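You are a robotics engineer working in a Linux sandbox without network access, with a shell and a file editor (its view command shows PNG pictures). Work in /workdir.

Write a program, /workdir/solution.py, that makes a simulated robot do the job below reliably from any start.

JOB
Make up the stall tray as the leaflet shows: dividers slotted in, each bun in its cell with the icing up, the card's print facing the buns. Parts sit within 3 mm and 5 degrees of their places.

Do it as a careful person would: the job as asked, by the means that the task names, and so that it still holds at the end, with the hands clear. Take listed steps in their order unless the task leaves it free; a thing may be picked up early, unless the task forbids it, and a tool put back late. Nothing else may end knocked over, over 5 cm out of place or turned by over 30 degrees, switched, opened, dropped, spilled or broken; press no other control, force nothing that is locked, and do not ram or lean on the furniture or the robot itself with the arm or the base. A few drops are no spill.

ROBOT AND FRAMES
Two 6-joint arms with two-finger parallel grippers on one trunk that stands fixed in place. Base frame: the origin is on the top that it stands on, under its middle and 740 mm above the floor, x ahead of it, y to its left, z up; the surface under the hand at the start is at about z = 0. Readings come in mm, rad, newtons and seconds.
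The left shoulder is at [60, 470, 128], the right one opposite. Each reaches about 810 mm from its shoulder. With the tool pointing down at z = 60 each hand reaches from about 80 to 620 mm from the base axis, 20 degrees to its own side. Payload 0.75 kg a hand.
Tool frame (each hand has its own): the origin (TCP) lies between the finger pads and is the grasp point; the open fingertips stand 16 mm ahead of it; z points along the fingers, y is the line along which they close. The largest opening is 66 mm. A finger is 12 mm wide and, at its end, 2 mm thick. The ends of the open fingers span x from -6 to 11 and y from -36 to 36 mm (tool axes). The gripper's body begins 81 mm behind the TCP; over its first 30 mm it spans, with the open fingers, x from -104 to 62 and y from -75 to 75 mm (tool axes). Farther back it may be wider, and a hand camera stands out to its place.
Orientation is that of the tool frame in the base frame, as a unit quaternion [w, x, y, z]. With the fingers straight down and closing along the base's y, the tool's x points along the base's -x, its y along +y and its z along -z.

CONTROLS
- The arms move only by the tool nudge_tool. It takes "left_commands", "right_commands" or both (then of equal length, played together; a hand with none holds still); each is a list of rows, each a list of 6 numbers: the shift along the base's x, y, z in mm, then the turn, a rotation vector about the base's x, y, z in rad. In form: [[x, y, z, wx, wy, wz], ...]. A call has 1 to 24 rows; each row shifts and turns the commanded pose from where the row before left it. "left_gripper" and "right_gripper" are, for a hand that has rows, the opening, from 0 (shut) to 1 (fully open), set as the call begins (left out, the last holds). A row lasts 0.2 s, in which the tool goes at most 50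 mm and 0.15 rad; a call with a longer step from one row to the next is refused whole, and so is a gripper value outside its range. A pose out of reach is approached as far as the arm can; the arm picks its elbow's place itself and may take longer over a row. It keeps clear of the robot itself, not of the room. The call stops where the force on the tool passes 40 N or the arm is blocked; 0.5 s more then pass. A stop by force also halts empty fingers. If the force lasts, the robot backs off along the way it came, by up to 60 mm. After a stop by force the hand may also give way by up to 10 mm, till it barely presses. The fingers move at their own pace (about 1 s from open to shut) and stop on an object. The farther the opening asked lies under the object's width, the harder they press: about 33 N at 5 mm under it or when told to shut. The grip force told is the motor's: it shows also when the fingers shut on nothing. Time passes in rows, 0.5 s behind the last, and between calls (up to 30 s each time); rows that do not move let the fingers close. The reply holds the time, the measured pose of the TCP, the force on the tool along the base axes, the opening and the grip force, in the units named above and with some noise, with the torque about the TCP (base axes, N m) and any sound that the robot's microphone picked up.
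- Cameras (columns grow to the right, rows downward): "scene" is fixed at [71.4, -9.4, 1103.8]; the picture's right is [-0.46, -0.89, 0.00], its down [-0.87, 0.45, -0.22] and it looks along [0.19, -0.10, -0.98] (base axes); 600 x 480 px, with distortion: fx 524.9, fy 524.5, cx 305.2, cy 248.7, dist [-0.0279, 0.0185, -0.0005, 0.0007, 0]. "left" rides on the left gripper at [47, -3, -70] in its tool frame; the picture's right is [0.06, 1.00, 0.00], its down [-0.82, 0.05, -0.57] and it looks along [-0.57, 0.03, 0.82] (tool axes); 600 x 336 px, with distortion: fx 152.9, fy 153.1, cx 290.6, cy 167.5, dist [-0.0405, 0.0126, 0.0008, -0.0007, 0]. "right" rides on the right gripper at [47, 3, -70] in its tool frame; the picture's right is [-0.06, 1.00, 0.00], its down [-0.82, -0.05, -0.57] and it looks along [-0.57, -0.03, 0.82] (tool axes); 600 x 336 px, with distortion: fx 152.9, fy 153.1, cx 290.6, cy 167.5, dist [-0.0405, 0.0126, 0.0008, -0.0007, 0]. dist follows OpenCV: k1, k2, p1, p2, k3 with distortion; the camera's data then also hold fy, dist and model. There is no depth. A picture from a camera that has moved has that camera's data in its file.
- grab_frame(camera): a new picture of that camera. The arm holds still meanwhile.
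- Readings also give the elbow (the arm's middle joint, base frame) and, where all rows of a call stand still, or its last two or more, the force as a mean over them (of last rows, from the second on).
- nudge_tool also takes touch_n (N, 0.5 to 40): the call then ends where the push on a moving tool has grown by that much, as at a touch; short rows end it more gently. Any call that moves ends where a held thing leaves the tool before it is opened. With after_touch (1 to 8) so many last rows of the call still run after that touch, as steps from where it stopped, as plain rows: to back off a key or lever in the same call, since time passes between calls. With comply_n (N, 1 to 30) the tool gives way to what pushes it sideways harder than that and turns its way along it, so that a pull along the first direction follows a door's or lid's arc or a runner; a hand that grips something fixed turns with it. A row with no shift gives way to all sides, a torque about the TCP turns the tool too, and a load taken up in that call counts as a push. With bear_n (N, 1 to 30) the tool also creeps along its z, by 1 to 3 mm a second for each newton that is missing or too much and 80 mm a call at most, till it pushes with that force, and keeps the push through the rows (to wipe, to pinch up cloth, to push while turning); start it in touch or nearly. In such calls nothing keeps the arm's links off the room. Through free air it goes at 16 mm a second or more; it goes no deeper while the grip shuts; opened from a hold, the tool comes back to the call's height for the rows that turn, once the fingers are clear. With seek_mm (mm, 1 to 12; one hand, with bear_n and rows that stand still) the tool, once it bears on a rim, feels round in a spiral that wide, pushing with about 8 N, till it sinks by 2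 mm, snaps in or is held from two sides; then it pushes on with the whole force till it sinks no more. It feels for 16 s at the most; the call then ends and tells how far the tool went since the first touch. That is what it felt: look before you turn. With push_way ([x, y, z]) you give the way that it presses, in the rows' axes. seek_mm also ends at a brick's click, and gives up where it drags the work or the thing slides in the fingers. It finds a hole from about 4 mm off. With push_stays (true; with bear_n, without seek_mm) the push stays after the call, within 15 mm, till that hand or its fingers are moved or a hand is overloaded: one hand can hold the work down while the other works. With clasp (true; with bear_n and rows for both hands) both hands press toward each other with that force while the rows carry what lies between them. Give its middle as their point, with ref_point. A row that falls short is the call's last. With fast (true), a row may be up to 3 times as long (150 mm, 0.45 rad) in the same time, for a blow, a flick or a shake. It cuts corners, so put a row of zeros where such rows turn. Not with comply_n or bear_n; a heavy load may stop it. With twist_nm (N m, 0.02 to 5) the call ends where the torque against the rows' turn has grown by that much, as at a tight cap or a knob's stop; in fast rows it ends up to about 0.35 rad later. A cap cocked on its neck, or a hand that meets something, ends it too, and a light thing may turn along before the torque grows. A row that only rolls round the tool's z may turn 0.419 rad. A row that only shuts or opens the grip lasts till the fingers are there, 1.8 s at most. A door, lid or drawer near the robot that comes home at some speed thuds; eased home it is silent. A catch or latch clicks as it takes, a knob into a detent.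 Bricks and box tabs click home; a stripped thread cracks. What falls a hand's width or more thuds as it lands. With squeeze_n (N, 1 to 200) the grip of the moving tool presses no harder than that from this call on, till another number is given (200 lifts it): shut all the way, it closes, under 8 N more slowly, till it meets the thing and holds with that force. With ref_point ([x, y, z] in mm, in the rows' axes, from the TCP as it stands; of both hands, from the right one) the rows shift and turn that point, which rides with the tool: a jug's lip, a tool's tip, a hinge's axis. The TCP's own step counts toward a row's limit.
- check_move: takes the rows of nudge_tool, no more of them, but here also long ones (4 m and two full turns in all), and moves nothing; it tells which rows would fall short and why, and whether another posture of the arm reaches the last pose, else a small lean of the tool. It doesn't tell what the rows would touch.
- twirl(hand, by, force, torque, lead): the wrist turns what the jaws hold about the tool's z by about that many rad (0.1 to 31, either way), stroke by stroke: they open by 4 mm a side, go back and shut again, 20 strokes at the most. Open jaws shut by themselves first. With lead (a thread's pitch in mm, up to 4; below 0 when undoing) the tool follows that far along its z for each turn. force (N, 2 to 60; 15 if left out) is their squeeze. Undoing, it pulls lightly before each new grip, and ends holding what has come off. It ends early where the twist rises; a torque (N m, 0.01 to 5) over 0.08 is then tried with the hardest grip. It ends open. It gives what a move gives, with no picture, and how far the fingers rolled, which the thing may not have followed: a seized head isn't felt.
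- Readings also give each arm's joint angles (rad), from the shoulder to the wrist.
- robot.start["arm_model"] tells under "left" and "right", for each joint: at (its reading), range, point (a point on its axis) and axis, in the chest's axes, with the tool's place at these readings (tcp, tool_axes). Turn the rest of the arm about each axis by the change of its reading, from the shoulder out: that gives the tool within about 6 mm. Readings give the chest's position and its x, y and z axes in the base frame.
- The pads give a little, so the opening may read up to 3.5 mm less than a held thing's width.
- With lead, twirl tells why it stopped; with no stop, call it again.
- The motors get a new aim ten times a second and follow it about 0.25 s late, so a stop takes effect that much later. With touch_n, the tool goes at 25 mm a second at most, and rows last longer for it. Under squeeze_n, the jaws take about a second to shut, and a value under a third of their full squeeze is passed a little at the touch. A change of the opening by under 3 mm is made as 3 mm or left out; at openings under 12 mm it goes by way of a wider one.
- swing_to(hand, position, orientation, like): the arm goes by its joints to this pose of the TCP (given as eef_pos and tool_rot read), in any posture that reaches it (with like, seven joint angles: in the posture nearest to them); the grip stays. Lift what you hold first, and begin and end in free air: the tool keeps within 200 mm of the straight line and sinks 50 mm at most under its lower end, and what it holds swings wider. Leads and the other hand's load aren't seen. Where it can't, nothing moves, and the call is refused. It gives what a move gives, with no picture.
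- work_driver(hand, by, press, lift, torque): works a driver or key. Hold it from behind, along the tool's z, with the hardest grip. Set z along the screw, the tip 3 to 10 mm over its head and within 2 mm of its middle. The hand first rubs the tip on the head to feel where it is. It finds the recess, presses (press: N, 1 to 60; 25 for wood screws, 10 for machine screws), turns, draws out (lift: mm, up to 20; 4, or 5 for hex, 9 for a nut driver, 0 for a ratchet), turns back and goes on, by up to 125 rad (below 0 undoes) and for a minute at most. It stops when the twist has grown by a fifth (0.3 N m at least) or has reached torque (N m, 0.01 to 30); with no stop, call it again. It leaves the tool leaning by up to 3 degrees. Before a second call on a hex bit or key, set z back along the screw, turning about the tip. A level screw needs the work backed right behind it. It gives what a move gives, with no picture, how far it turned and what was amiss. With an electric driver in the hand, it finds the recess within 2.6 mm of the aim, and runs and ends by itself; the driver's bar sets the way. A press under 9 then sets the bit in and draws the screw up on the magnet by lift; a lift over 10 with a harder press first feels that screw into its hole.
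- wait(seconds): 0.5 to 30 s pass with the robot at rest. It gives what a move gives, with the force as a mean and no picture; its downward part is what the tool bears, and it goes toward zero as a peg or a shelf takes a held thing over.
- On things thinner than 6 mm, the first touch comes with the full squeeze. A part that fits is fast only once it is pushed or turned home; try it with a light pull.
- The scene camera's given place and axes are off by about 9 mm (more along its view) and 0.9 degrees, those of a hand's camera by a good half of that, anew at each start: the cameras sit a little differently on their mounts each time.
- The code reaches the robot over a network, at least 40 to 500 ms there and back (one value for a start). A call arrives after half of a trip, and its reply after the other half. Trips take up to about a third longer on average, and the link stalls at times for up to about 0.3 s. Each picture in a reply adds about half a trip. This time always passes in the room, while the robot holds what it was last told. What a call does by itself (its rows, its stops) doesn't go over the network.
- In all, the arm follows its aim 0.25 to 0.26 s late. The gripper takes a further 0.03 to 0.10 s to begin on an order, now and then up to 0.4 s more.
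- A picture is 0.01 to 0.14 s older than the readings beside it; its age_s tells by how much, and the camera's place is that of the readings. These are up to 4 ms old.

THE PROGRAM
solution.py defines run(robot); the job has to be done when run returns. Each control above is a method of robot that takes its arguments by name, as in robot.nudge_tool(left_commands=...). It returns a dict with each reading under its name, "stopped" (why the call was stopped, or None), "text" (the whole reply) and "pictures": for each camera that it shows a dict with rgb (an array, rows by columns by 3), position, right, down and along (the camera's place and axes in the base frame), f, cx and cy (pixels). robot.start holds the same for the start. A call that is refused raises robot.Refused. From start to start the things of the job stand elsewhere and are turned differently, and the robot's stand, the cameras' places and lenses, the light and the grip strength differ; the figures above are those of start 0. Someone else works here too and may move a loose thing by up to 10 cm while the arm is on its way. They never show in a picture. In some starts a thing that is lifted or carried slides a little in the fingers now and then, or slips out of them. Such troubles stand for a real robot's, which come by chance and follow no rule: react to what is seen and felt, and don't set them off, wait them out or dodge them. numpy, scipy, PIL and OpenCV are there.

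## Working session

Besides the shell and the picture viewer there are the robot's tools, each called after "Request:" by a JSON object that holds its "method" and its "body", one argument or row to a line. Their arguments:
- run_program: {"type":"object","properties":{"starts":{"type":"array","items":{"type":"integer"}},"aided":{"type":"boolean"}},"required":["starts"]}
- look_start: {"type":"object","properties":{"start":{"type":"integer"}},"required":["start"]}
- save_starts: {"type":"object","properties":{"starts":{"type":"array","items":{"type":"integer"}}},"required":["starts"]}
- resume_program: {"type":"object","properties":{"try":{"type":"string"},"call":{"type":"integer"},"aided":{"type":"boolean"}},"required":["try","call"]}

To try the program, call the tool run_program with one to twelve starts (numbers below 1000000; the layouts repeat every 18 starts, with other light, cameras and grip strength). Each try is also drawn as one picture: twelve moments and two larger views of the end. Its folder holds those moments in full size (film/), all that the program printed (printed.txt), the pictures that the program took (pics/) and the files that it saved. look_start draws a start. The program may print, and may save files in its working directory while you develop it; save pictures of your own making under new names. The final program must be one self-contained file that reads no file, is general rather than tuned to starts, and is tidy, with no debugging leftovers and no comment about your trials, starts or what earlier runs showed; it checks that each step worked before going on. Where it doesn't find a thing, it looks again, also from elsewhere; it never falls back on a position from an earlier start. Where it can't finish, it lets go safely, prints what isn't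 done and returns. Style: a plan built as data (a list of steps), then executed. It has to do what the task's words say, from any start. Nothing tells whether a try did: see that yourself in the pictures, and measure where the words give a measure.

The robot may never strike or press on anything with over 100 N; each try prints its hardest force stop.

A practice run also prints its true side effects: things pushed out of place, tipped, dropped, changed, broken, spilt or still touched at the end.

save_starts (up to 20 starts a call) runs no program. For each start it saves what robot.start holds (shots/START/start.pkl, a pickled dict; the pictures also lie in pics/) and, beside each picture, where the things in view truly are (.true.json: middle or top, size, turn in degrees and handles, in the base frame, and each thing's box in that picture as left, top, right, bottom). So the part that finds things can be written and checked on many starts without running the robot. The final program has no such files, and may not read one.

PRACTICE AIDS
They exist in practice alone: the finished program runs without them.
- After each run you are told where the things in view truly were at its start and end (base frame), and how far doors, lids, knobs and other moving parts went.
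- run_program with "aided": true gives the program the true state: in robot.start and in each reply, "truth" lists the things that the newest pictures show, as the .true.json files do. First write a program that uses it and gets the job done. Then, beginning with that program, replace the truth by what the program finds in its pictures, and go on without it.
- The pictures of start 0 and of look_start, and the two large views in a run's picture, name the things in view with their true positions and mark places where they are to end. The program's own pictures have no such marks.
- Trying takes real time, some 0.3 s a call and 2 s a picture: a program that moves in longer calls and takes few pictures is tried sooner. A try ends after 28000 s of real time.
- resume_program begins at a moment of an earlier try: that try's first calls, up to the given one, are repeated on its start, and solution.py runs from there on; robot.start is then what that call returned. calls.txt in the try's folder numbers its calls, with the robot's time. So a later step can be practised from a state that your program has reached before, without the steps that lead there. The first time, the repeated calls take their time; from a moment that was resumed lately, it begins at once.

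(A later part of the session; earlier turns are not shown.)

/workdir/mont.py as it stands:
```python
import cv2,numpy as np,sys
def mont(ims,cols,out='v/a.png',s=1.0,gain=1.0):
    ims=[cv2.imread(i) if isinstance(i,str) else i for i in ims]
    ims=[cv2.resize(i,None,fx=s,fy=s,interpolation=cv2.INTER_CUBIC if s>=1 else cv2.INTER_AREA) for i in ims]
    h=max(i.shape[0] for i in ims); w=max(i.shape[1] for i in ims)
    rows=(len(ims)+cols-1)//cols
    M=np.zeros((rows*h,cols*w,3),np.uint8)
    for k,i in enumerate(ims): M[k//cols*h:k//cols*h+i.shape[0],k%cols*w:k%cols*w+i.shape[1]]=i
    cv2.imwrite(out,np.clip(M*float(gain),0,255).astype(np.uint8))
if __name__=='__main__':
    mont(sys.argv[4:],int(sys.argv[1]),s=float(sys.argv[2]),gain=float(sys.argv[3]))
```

View /workdir/start0/pics/000_scene.png

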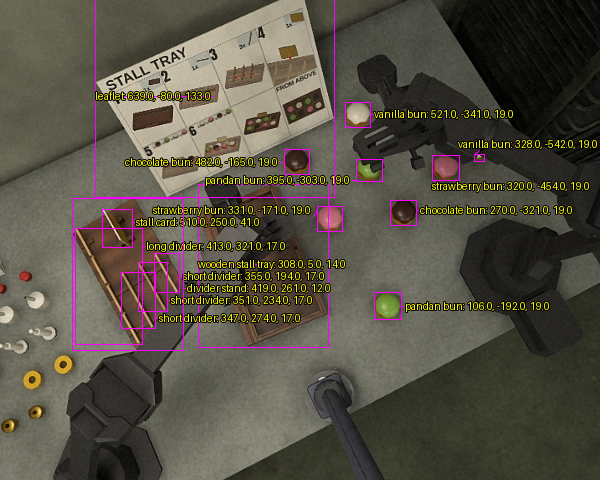

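```bash
cd /workdir && cat shots/4/pics/000_scene.true.json | python3 -m json.tool --compact | head -c 5000; echo; python3 - <<'E'
import pickle,json
s=pickle.load(open('shots/4/start.pkl','rb'))
print(s.keys()); print(s['arm_model']); print({k:v for k,v in s['pictures']['left'].items() if k!='rgb'})
E
ls runs/007_start4 runs/007_start4/*; cat t7.py t8.py
```

```text
{"time_s":0.0,"things":[{"name":"wooden stall tray","centre":[387.0,62.0,14.0],"size":[307.0,179.0,28.0],"yaw":-87.0,"tilt":0,"foot_top_z":[0.0,28.0],"box":[191,152,335,281]},{"name":"long divider","centre":[362.0,403.0,17.0],"size":[292.0,5.0,22.0],"yaw":0.0,"tilt":0,"foot_top_z":[6.0,28.0],"box":[85,214,126,343]},{"name":"short divider","centre":[292.0,363.0,17.0],"size":[148.0,5.0,22.0],"yaw":0.0,"tilt":0,"foot_top_z":[6.0,28.0],"box":[131,304,144,336]},{"name":"short divider","centre":[292.0,323.0,17.0],"size":[148.0,5.0,22.0],"yaw":0.0,"tilt":0,"foot_top_z":[6.0,28.0],"box":[145,283,162,330]},{"name":"short divider","centre":[292.0,283.0,17.0],"size":[148.0,5.0,22.0],"yaw":0.0,"tilt":0,"foot_top_z":[6.0,28.0],"box":[160,265,180,323]},{"name":"stall card","centre":[452.0,324.0,41.0],"size":[80.0,3.0,70.0],"yaw":0.0,"tilt":0,"foot_top_z":[6.0,76.0],"box":[115,202,134,242]},{"name":"strawberry bun","centre":[332.0,-322.0,19.0],"size":[56.0,56.0,38.0],"yaw":-174.0,"tilt":0,"foot_top_z":[0.0,38.0],"box":[414,170,441,195]},{"name":"vanilla bun","centre":[490.0,-357.0,19.0],"size":[56.0,56.0,38.0],"yaw":-100.0,"tilt":0,"foot_top_z":[0.0,38.0]},{"name":"pandan bun","centre":[628.0,-274.0,19.0],"size":[56.0,56.0,38.0],"yaw":-59.0,"tilt":0,"foot_top_z":[0.0,38.0],"box":[348,61,372,86]},{"name":"chocolate bun","centre":[282.0,-200.0,19.0],"size":[56.0,56.0,38.0],"yaw":-95.0,"tilt":0,"foot_top_z":[0.0,38.0],"box":[371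,208,397,234]},{"name":"pandan bun","centre":[139.0,-319.0,19.0],"size":[56.0,56.0,38.0],"yaw":-53.0,"tilt":0,"foot_top_z":[0.0,38.0],"box":[447,251,474,278]},{"name":"chocolate bun","centre":[219.0,12.0,19.0],"size":[56.0,56.0,38.0],"yaw":121.0,"tilt":0,"foot_top_z":[0.0,38.0],"box":[288,267,314,293]},{"name":"strawberry bun","centre":[370.0,-202.0,19.0],"size":[56.0,56.0,38.0],"yaw":178.0,"tilt":0,"foot_top_z":[0.0,38.0],"box":[357,171,383,197]},{"name":"vanilla bun","centre":[496.0,-270.0,19.0],"size":[56.0,56.0,38.0],"yaw":99.0,"tilt":0,"foot_top_z":[0.0,38.0],"box":[366,111,392,137]},{"name":"divider stand","centre":[362.0,343.0,12.0],"size":[156.0,300.0,24.0],"yaw":-90.0,"tilt":0,"foot_top_z":[0.0,24.0],"box":[82,194,189,348]},{"name":"leaflet","centre":[620.0,21.0,133.0],"size":[420.0,193.0,265.0],"yaw":-86.0,"tilt":0,"foot_top_z":[0.0,265.0],"box":[99,-2,341,187]}]}

dict_keys(['stopped', 'text', 'time', 'left_eef_pos', 'left_tool_rot', 'left_wrist_force', 'left_moment', 'left_opening', 'left_gripper_force', 'left_joint angles', 'left_elbow', 'right_eef_pos', 'right_tool_rot', 'right_wrist_force', 'right_moment', 'right_opening', 'right_gripper_force', 'right_joint angles', 'right_elbow', 'chest position', 'chest axes', 'pictures', 'arm_model'])
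{'left': {'at': [0.91577, 0.34784, 0.0, 1.14092, -0.00052, 1.66557, 0.91455], 'range': [[-3.05433, 3.05433], [-1.81514, 1.22173], [0.0, 0.0], [0.03491, 3.10669], [-3.05433, 3.05433], [-1.8326, 2.19911], [-3.05433, 3.05433]], 'point': [[60.0, 470.0, -48.0], [60.0, 470.0, 0.0], [60.0, 470.0, 0.0], [156.4, 344.5, 261.8], [277.8, 186.4, 278.1], [338.6, 107.4, 286.3], [337.8, 108.5, 181.6]], 'axis': [[0.0, 0.0, -1.0], [0.793, 0.6092, 0.0], [0.0, 0.0, 0.0], [0.793, 0.6092, 0.0], [-0.6072, 0.7903, -0.0818], [0.793, 0.6093, 0.0005], [0.0074, -0.0105, 0.9999]], 'slides': [False, False, False, False, False, False, False], 'tcp': [337.2, 109.5, 86.6], 'tool_axes': [[-1.0, 0.0002, 0.0066], [0.0003, 0.9999, 0.0105], [-0.0066, 0.0105, -0.9999]]}, 'right': {'at': [0.85888, -0.00192, 0.0, 1.39626, -0.0007, 1.7579, 0.85748], 'range': [[-3.05433, 3.05433], [-1.81514, 1.22173], [0.0, 0.0], [0.03491, 3.10669], [-3.05433, 3.05433], [-1.8326, 2.19911], [-3.05433, 3.05433]], 'point': [[60.0, -470.0, -48.0], [60.0, -470.0, 0.0], [60.0, -470.0, 0.0], [98.5, -425.4, 300.2], [227.2, -276.3, 335.3], [291.5, -201.8, 352.8], [290.8, -202.7, 248.1]], 'axis': [[0.0, 0.0, 1.0], [-0.7571, 0.6534, 0.0], [0.0, 0.0, 0.0], [-0.7571, 0.6534, 0.0], [0.6432, 0.7453, 0.1757], [-0.757, 0.6534, -0.0006], [-0.0064, -0.0083, -0.9999]], 'slides': [False, False, False, False, False, False, False], 'tcp': [290.3, -203.4, 153.1], 'tool_axes': [[-1.0, -0.0004, 0.0056], [-0.0004, 1.0, -0.0083], [-0.0056, -0.0083, -1.0]]}}
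{'position': array([290.2, 105.7, 284.8]), 'right': array([-0.0595,  0.9982,  0.0104]), 'down': array([0.821 , 0.0431, 0.5694]), 'along': array([ 0.5679,  0.0424, -0.822 ]), 'f': 152.9, 'cx': 290.6, 'cy': 167.5, 'fy': 153.1, 'dist': array([-0.0405,  0.0126,  0.0008, -0.0007,  0.    ]), 'model': 'radial', 'age_s': 0.038}
runs/007_start4/calls.txt
runs/007_start4/film.png
runs/007_start4/printed.txt
runs/007_start4/solution.py

runs/007_start4:
calls.txt
film
film.png
pics
printed.txt
solution.py

runs/007_start4/film:
00_0s.png
01_20s.png
02_39s.png
03_65s.png
04_83s.png
05_98s.png
06_120s.png
07_143s.png
08_173s.png
09_230s.png
10_273s.png
11_316s.png

runs/007_start4/pics:
000_left.json
000_left.png
000_right.json
000_right.png
000_scene.json
000_scene.png
from vis0 import *
import pickle,glob
from mont import mont
np.set_printoptions(precision=2,suppress=True,linewidth=170)
L=pickle.load(open(glob.glob('runs/005*/log.pkl')[0],'rb'))
pics=[e for e in L if e[0]=='pic' and e[1]=='right']
S=[pickle.load(open(f'shots/{i}/start.pkl','rb')) for i in range(18)]
MN,_=pickle.load(open('fing0.pkl','rb'))
v=View(pics[0][2]['pictures']['right']); m9=np.r_[-1.9,3.3,-2,-.7*DEG,-.2*DEG,-.1*DEG]; M=MN['right']@twist(m9)
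px=lambda p:(np.array(p)+.5)/3-.5+[0,110]
def bp(p,y):
    d=M[:3,:3]@v.rays(px(p)); return M[:3,3]+d*(33+y-M[1,3])/d[1]-[0,33,0]
_,X0=pickle.load(open('fing2.pkl','rb')); M=MN['right']@twist(X0[19])
def bi(p):
    y=3
    for _ in range(9): P=bp(p,y); y=.108*(16-P[2])
    return P
lines=np.array([[bi((1044,61)),bi((1039,91))],[bi((1043,108)),bi((1200,472))],[bp((1064,59),3),bp((1300,105),16)],
 [bi((1170,184)),bi((1272,249))],[bi((1300,258)),bi((1435,264))],[bi((1470,329)),bi((1370,408))],[bi((1288,566)),bi((1345,664))]])
side=np.array([1,1,-1,1,1,1,1])
print(lines.reshape(-1,6))
obs=[]  # view, cam index, hand, opening
for i,s in enumerate(S):
    for j,h in enumerate(('left','right')): obs.append((View(s['pictures'][h]),2*i+j,h,66.))
for e in pics[-5:]+pics[22:40:3]: obs.append((View(e[2]['pictures']['right']),19,'right',e[3]['right_opening']))
X=np.zeros((36,6)); X[:]=X0
def pts(lines,o):
    P=[];I=[];Sg=[];D=[]
    for k,l in enumerate(lines):
        if o<40 and k in(3,4,5): continue
        if o<25 and k in (0,): continue
        if o<10 and k in (1,6): continue
        n=(6,30,16,10,10,10,8)[k]; t=(np.arange(n)+.5)/n
        for sg in(1,-1):
            P.append((l[0]+t[:,None]*(l[1]-l[0])+[0,o/2,0])*[1,sg,1]); D.append(np.tile((l[1]-l[0])*[1,sg,1],(n,1))); Sg+=[sg*side[k]]*n; I+=[k]*n
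    return np.vstack(P),unit(np.vstack(D)),np.array(Sg),np.array(I)
def proj(v,h,x,P): return v.project(apply(inv(MN[h]@twist(x)),P))
def meas(v,h,x,o,reach):
    P,D,Sg,I=pts(lines,o); u=proj(v,h,x,P); t=unit(proj(v,h,x,P+.1*D)-u); n=np.c_[-t[:,1],t[:,0]]*Sg[:,None]
    off,st=measure(v,u,n,np.ones((len(u),3)),reach)
    return P,u,n,off,np.clip((st-.15)/.6,0,1)*v.usable(u)[:,None],I
def solve1(v,h,x,o,stages):
    for reach,sig in stages:
        P,u,n,off,st,I=meas(v,h,x,o,reach)
        for it in range(6):
            c=proj(v,h,x,P); cur=((c-u)*n).sum(1); J=np.stack([((proj(v,h,x+1e-4*e,P)-c)*n).sum(1)*1e4 for e in np.eye(6)],1)
            r=off-cur[:,None]; lik=st*np.exp(-.5*(r/sig)**2); tot=lik.sum(1); res=(lik*r).sum(1)/(tot+1e-9); w=tot/(tot+.15)
            W=np.diag(1/np.array([3,3,5.5,.006,.006,.006])**2); wt=w/sig**2/3
            x=x+np.linalg.solve((J*wt[:,None]).T@J+W,J.T@(wt*res)-W@x)
    return x,(u+n*(cur+res)[:,None],n,w,c,I)
for rd in range(6):
    Ms=[]
    for v,c,h,o in obs:
        if o>60:
            tr=[solve1(v,h,X[c],o,((6,2.5),(4,1.5),(3,.7)))]
            if rd in(2,): tr+=[solve1(v,h,np.r_[a,0,z,0,0,0.],o,((20,8),(10,4),(5,2),(3,1),(3,.7))) for z in(-10,0,10) for a in(-4,4)]
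            X[c],m=max(tr,key=lambda t:t[1][2].mean())
        else: _,m=solve1(v,h,X[c],o,((10,4),(5,2),(3,1)))
        Ms.append(m)
    l0=lines.copy()
    def f(z):
        l=l0+z[:l0.size].reshape(l0.shape); Y=X+z[l0.size:].reshape(36,6)*[1,1,1,.01,.01,.01]
        return np.concatenate([np.sqrt(m[2])*((proj(v,h,Y[c],pts(l,o)[0])-m[0])*m[1]).sum(1)*(1 if o>60 else 2) for (v,c,h,o),m in zip(obs,Ms)]+[z[:l0.size]/10,(np.einsum('kej,kj->ke',z[:l0.size].reshape(l0.shape),unit(l0[:,1]-l0[:,0]))*100).ravel(),((l[...,1]-.108*(16-l[...,2]))[[0,1,3,4,5,6]]*10).ravel(),(Y/[3,3,5.5,.006,.006,.006]).ravel()])
    o=optimize.least_squares(f,np.zeros(l0.size+216),max_nfev=4); lines=l0+o.x[:l0.size].reshape(l0.shape); X+=o.x[l0.size:].reshape(36,6)*[1,1,1,.01,.01,.01]
    print(rd,np.sqrt(np.mean(o.fun**2)),[np.mean(np.concatenate([m[2][m[4]==k] for m in Ms])).round(2) for k in range(7)])
print(lines.reshape(-1,6)); Z=X*[1,1,1,57.3,57.3,57.3]; print(Z.mean(0),Z.std(0),Z[19]); print(np.array([m[2].mean() for m in Ms]))
pickle.dump((lines,X),open('fing3.pkl','wb'))

for k in range(7):
    A=np.array([m[2][m[4]==k] for m,ob in zip(Ms,obs) if ob[3]>60]).mean(0); print(k,A.reshape(2,-1).mean(0).round(1))
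print(np.round(lines,2).tolist())
from vis0 import *
import pickle,glob
from mont import mont
np.set_printoptions(precision=2,suppress=True,linewidth=170)
L=pickle.load(open('runs/004_start9/log.pkl','rb'))
vs=[View(e[2]['pictures']['left']) for e in L if e[0]=='pic' and e[1]=='left']
LT,LS=(200,165,105),(105,75,35)
class Group(Solid):
    def __init__(s,parts):
        s.parts=parts
        s.points=np.vstack([apply(T,p.points) for p,T in parts]); s.ways=np.vstack([p.ways@T[:3,:3].T for p,T in parts]); s.to_end=np.concatenate([p.to_end for p,T in parts])
        o=np.cumsum([0]+[len(p.edges) for p,T in parts]); s.edge_of=np.concatenate([p.edge_of+k for (p,T),k in zip(parts,o)]); s.share=np.concatenate([p.share for p,T in parts]); s.edges=np.vstack([apply(T,p.edges) for p,T in parts])
    def cast(s,o,w):
        best=np.full(len(w),np.inf); col=np.zeros((len(w),3))
        for p,T in s.parts:
            t,c=p.cast(apply(inv(T),o),w@T[:3,:3]); m=t<best; best[m]=t[m]; col[m]=c[m]
        return best,col
lng=Solid([(-146,146,-2.5,2.5,0,22)],[(k*72-3.1,k*72+3.1,-3,3,11,22) for k in(-1,0,1)],LT,LS)
sh=Solid([(-74,74,-2.5,2.5,0,22)],[(-3.1,3.1,-3,3,0,11)],LT,LS)
card=Solid([(-40,40,-1.5,1.5,0,70)],[],(220,215,200),(150,125,40))
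G=Group([(Solid([(-150,150,-78,78,0,6)],[],WT,WS),flat(0,0)),(lng,flat(0,60,6)),(card,flat(90,-19.5,6))]+[(sh,flat(-70,y,6)) for y in(20,-20,-60)])
Ts=flat(401,267,0,-15*DEG)
ims=[]
for v in vs:
    finger_free(v); best=None
    for a in(-.08,0,.08):
      for b in(-.08,0,.08):
        T,f=fit(v,G,twist([0,0,0,a,b,0])@inv(v.told)@Ts)
        if f and (best is None or f['score']>best[1]['score']): best=T,f
    T,f=best; g=gap(Ts@inv(T),v.told); print(f['score'],g[:3],g[3:]/DEG,inv(T)[:3,3]); v.T=T; v.fit=f
def rect(v,z):
    X,Y=np.meshgrid(np.arange(-160,160,1/2.8),np.arange(90,-90,-1/2.8)); im=np.clip(v.at(v.project(apply(v.T,np.stack([X,Y,0*X+z],-1))))[...,::-1]*1.5,0,255).astype(np.uint8)
    for x in range(-150,151,10): cv2.line(im,(int((x+160)*2.8),0),(int((x+160)*2.8),8 if x%50 else 20),(0,255,255))
    for y in range(-80,81,10): cv2.line(im,(0,int((90-y)*2.8)),(8 if y%50 else 20,int((90-y)*2.8)),(0,255,255))
    return im
if __name__=='__main__': mont([rect(vs[1],12),rect(vs[3],12),draw(vs[3],[vs[3].fit],3)[:500,450:1350],draw(vs[4],[vs[4].fit],4)[200:700,350:1250]],2)
```

```bash
cd /workdir && python3 - <<'E'
import pickle,cv2,numpy as np
from mont import mont
L=pickle.load(open('runs/004_start9/log.pkl','rb'))
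ims=[e[2]['pictures'][e[1]]['rgb'][...,::-1] for e in L if e[0]=='pic']
print([(e[1],np.round(e[2]['pictures'][e[1]]['position'])) for e in L if e[0]=='pic'])
mont(ims[:12],3,s=0.9,gain=1.3)
E
cat runs/007_start4/calls.txt | head -20; tail -30 runs/007_start4/printed.txt; python3 - <<'E'
import pickle
L=pickle.load(open('/workdir/runs/006_start9/log.pkl','rb'))
for e in L[1:4]:
    print(e[0], [ (k,v) for k,v in e[-1].items() if k in('text','stopped')])
E
```

```text
[('left', array([282., 328., 269.])), ('left', array([280., 300., 175.])), ('left', array([280., 299., 173.])), ('left', array([439., 253., 198.])), ('left', array([344., 150., 154.])), ('right', array([322., -37., 270.])), ('right', array([323., -36., 173.])), ('right', array([351., -39., 131.])), ('right', array([280., -39., 113.])), ('right', array([372., -52., 114.])), ('right', array([ 338., -127.,  161.])), ('scene', array([  12., -121., 1135.]))]
1 1.8 s nudge_tool
2 2.9 s swing_to
3 4.3 s nudge_tool
4 6.4 s wait
5 7.7 s nudge_tool
6 9.8 s wait
7 11.2 s nudge_tool
8 13.2 s wait
9 14.6 s nudge_tool
10 16.7 s wait
11 18.0 s nudge_tool
12 20.1 s wait
13 21.5 s nudge_tool
14 23.5 s wait
15 24.9 s nudge_tool
16 27.0 s wait
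17 28.3 s nudge_tool
18 30.4 s wait
19 31.8 s nudge_tool
20 33.8 s wait
direct       mean [ -0.48   1.97 -11.12   1.02   0.82   0.04] sd [0.61 1.   3.32 0.32 0.29 0.19] creep [0.11 0.26 0.29]
gesture      mean [-1.72  0.05 -2.92  0.26  0.35  0.14] sd [0.62 0.38 0.58 0.09 0.13 0.11] creep [0.23 0.63 1.06]
gesture slow mean [-1.15 -0.5  -3.59  0.25  0.31  0.16] sd [0.32 0.44 0.87 0.12 0.08 0.18] creep [0.15 0.32 0.69]
dither       mean [ -1.25   0.71 -14.82   1.31   0.93   0.03] sd [0.49 0.74 2.7  0.28 0.19 0.07] creep [0.18 0.21 0.5 ]
dither slow  mean [ -1.89   0.26 -14.34   1.24   0.98   0.06] sd [0.69 0.47 0.79 0.16 0.12 0.07] creep [0.22 0.21 0.48]
dither big   mean [ -1.43   0.57 -15.52   1.38   0.96   0.06] sd [0.43 0.5  0.91 0.17 0.06 0.07] creep [0.19 0.24 0.49]
Traceback (most recent call last):
  File "solution.py", line 32, in run
    T=pose(rot([0,0,rs.uniform(-.015,.015)])@T0[:3,:3],T0[:3,3]+rs.uniform(-3,3,3)); path(m(K.ik(T,q0))); E.append(err(T))
                                                                                     ~~~~^^^^^^^^^^^^^^^
  File "solution.py", line 13, in path
    x.last=robot.nudge_tool(**{h+'_commands':rows})
           ~~~~~~~~~~~~~~~~^^^^^^^^^^^^^^^^^^^^^^^^
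Refused: row 2 steps farther than a row can; nothing moved
go [('stopped', None), ('text', "time: 1.4\nleft_eef_pos: [304.2, 453.5, 251.6]\nleft_tool_rot: [-0.004, 0.0, 1.0, 0.002]\nleft_wrist_force: [5.7, 0.2, 4.1]\nleft_moment: [0.09, 0.23, -0.04]\nleft_opening: 66.0\nleft_gripper_force: 0.0\nleft_joint angles: [0.07, -0.368, 0.0, 1.866, -0.002, 1.653, 0.068]\nleft_elbow: [8.0, 474.1, 429.0]\nright_eef_pos: [405.2, -415.0, 280.6]\nright_tool_rot: [-0.005, -0.001, 1.0, -0.002]\nright_wrist_force: [0.7, -0.1, -0.3]\nright_moment: [0.03, -0.06, 0.02]\nright_opening: 66.0\nright_gripper_force: 0.1\nright_joint angles: [0.159, -0.01, 0.0, 1.408, -0.002, 1.756, 0.157]\nright_elbow: [116.0, -461.1, 428.9]\nleft joints allow a turn about the tool's z of: [3.142, -2.967]\nchest position: [0.0, -0.1, 128.1]\nchest axes: [[1.0, 0.0, 0.0], [0.0, 1.0, 0.0], [0.0, 0.0, 1.0]]")]
go [('stopped', None), ('text', 'time: 3.4\nleft_eef_pos: [302.7, 453.3, 250.7]\nleft_tool_rot: [-0.004, 0.0, 1.0, 0.002]\nleft_wrist_force: [6.2, 1.4, 4.1]\nleft_moment: [0.05, 0.24, -0.04]\nleft_opening: 66.0\nleft_gripper_force: 0.1\nleft_joint angles: [0.072, -0.374, 0.0, 1.873, -0.002, 1.653, 0.07]\nleft_elbow: [6.1, 473.9, 429.1]\nright_eef_pos: [331.3, -201.9, 199.9]\nright_tool_rot: [-0.002, -0.257, 0.966, 0.0]\nright_wrist_force: [0.5, 0.5, 5.2]\nright_moment: [-0.21, 0.11, 0.0]\nright_opening: 66.0\nright_gripper_force: 0.0\nright_joint angles: [0.778, 0.079, 0.0, 1.567, 0.002, 1.499, 0.257]\nright_elbow: [119.1, -412.0, 422.0]\nchest position: [0.0, -0.1, 128.1]\nchest axes: [[1.0, 0.0, 0.0], [0.0, 1.0, 0.0], [0.0, 0.0, 1.0]]')]
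go [('stopped', None), ('text', "time: 6.3\nleft_eef_pos: [302.4, 453.2, 250.5]\nleft_tool_rot: [-0.004, 0.0, 1.0, 0.002]\nleft_wrist_force: [5.4, 0.6, 3.1]\nleft_mean force: [5.76, 0.34, 3.21]\nleft_moment: [0.06, 0.25, -0.03]\nleft_opening: 66.0\nleft_gripper_force: 0.1\nleft_joint angles: [0.072, -0.374, 0.0, 1.874, -0.002, 1.651, 0.07]\nleft_elbow: [6.1, 473.9, 429.1]\nright_eef_pos: [198.8, -371.4, 127.1]\nright_tool_rot: [-0.008, -0.257, 0.966, -0.002]\nright_wrist_force: [5.5, 6.4, 2.6]\nright_mean force: [4.82, 4.22, 1.91]\nright_moment: [0.0, 0.12, 0.0]\nright_opening: 66.0\nright_gripper_force: 0.2\nright_joint angles: [0.616, -0.578, 0.0, 2.436, 0.002, 1.3, 0.094]\nright_elbow: [-33.3, -536.1, 412.1]\nright joints allow a turn about the tool's z of: [2.967, -3.142]\nchest position: [0.0, -0.1, 128.1]\nchest axes: [[1.0, 0.0, 0.0], [0.0, 1.0, 0.0], [0.0, 0.0, 1.0]]")]
```

View /workdir/v/a.png

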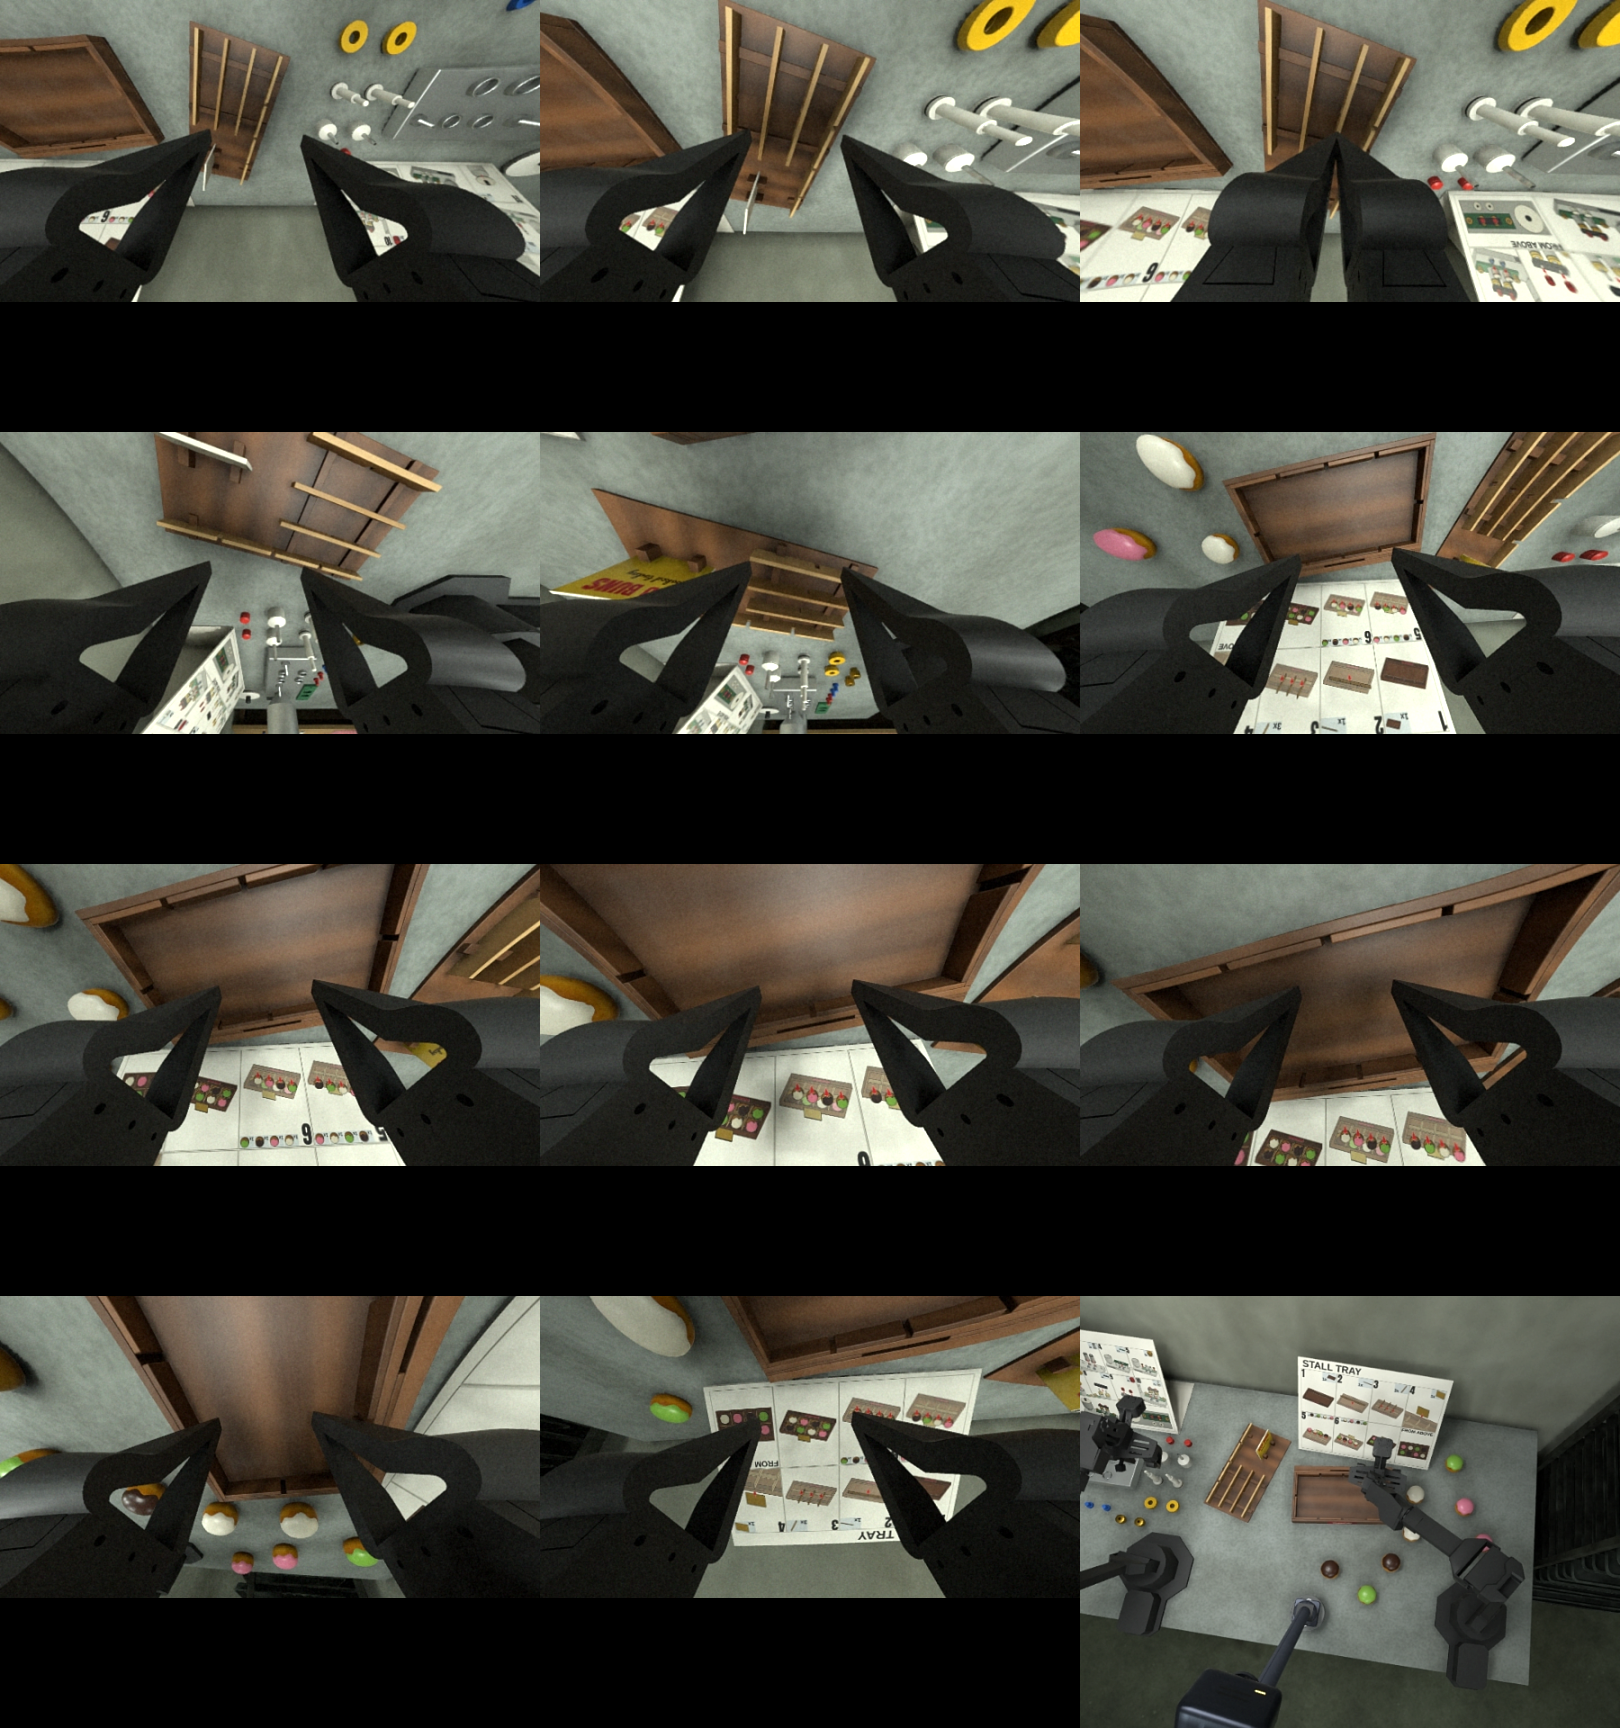

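```bash
cd /workdir && python3 mont.py 4 0.8 1.3 $(for i in 1 2 3 4 5 6 7 8 10 12 14 17; do echo shots/$i/pics/000_scene.png; done) && ls runs/005_start9/film runs/005_start9/pics | head -40 && python3 -c "
import cv2,glob
for f in sorted(glob.glob('runs/005_start9/film/*'))[:2]+['runs/005_start9/film.png']: print(f,cv2.imread(f).shape)"
```

```text
runs/005_start9/film:
00_0s.png
01_12s.png
02_38s.png
03_55s.png
04_81s.png
05_102s.png
06_127s.png
07_153s.png
08_195s.png
09_232s.png
10_293s.png
11_334s.png

runs/005_start9/pics:
000_left.json
000_left.png
000_right.json
000_right.png
000_scene.json
000_scene.png
002_scene.json
002_scene.png
006_right.json
006_right.png
010_right.json
010_right.png
015_right.json
015_right.png
020_right.json
020_right.png
025_right.json
025_right.png
033_right.json
033_right.png
038_right.json
038_right.png
042_right.json
042_right.png
047_right.json
runs/005_start9/film/00_0s.png (400, 640, 3)
runs/005_start9/film/01_12s.png (400, 640, 3)
runs/005_start9/film.png (1000, 1280, 3)
```

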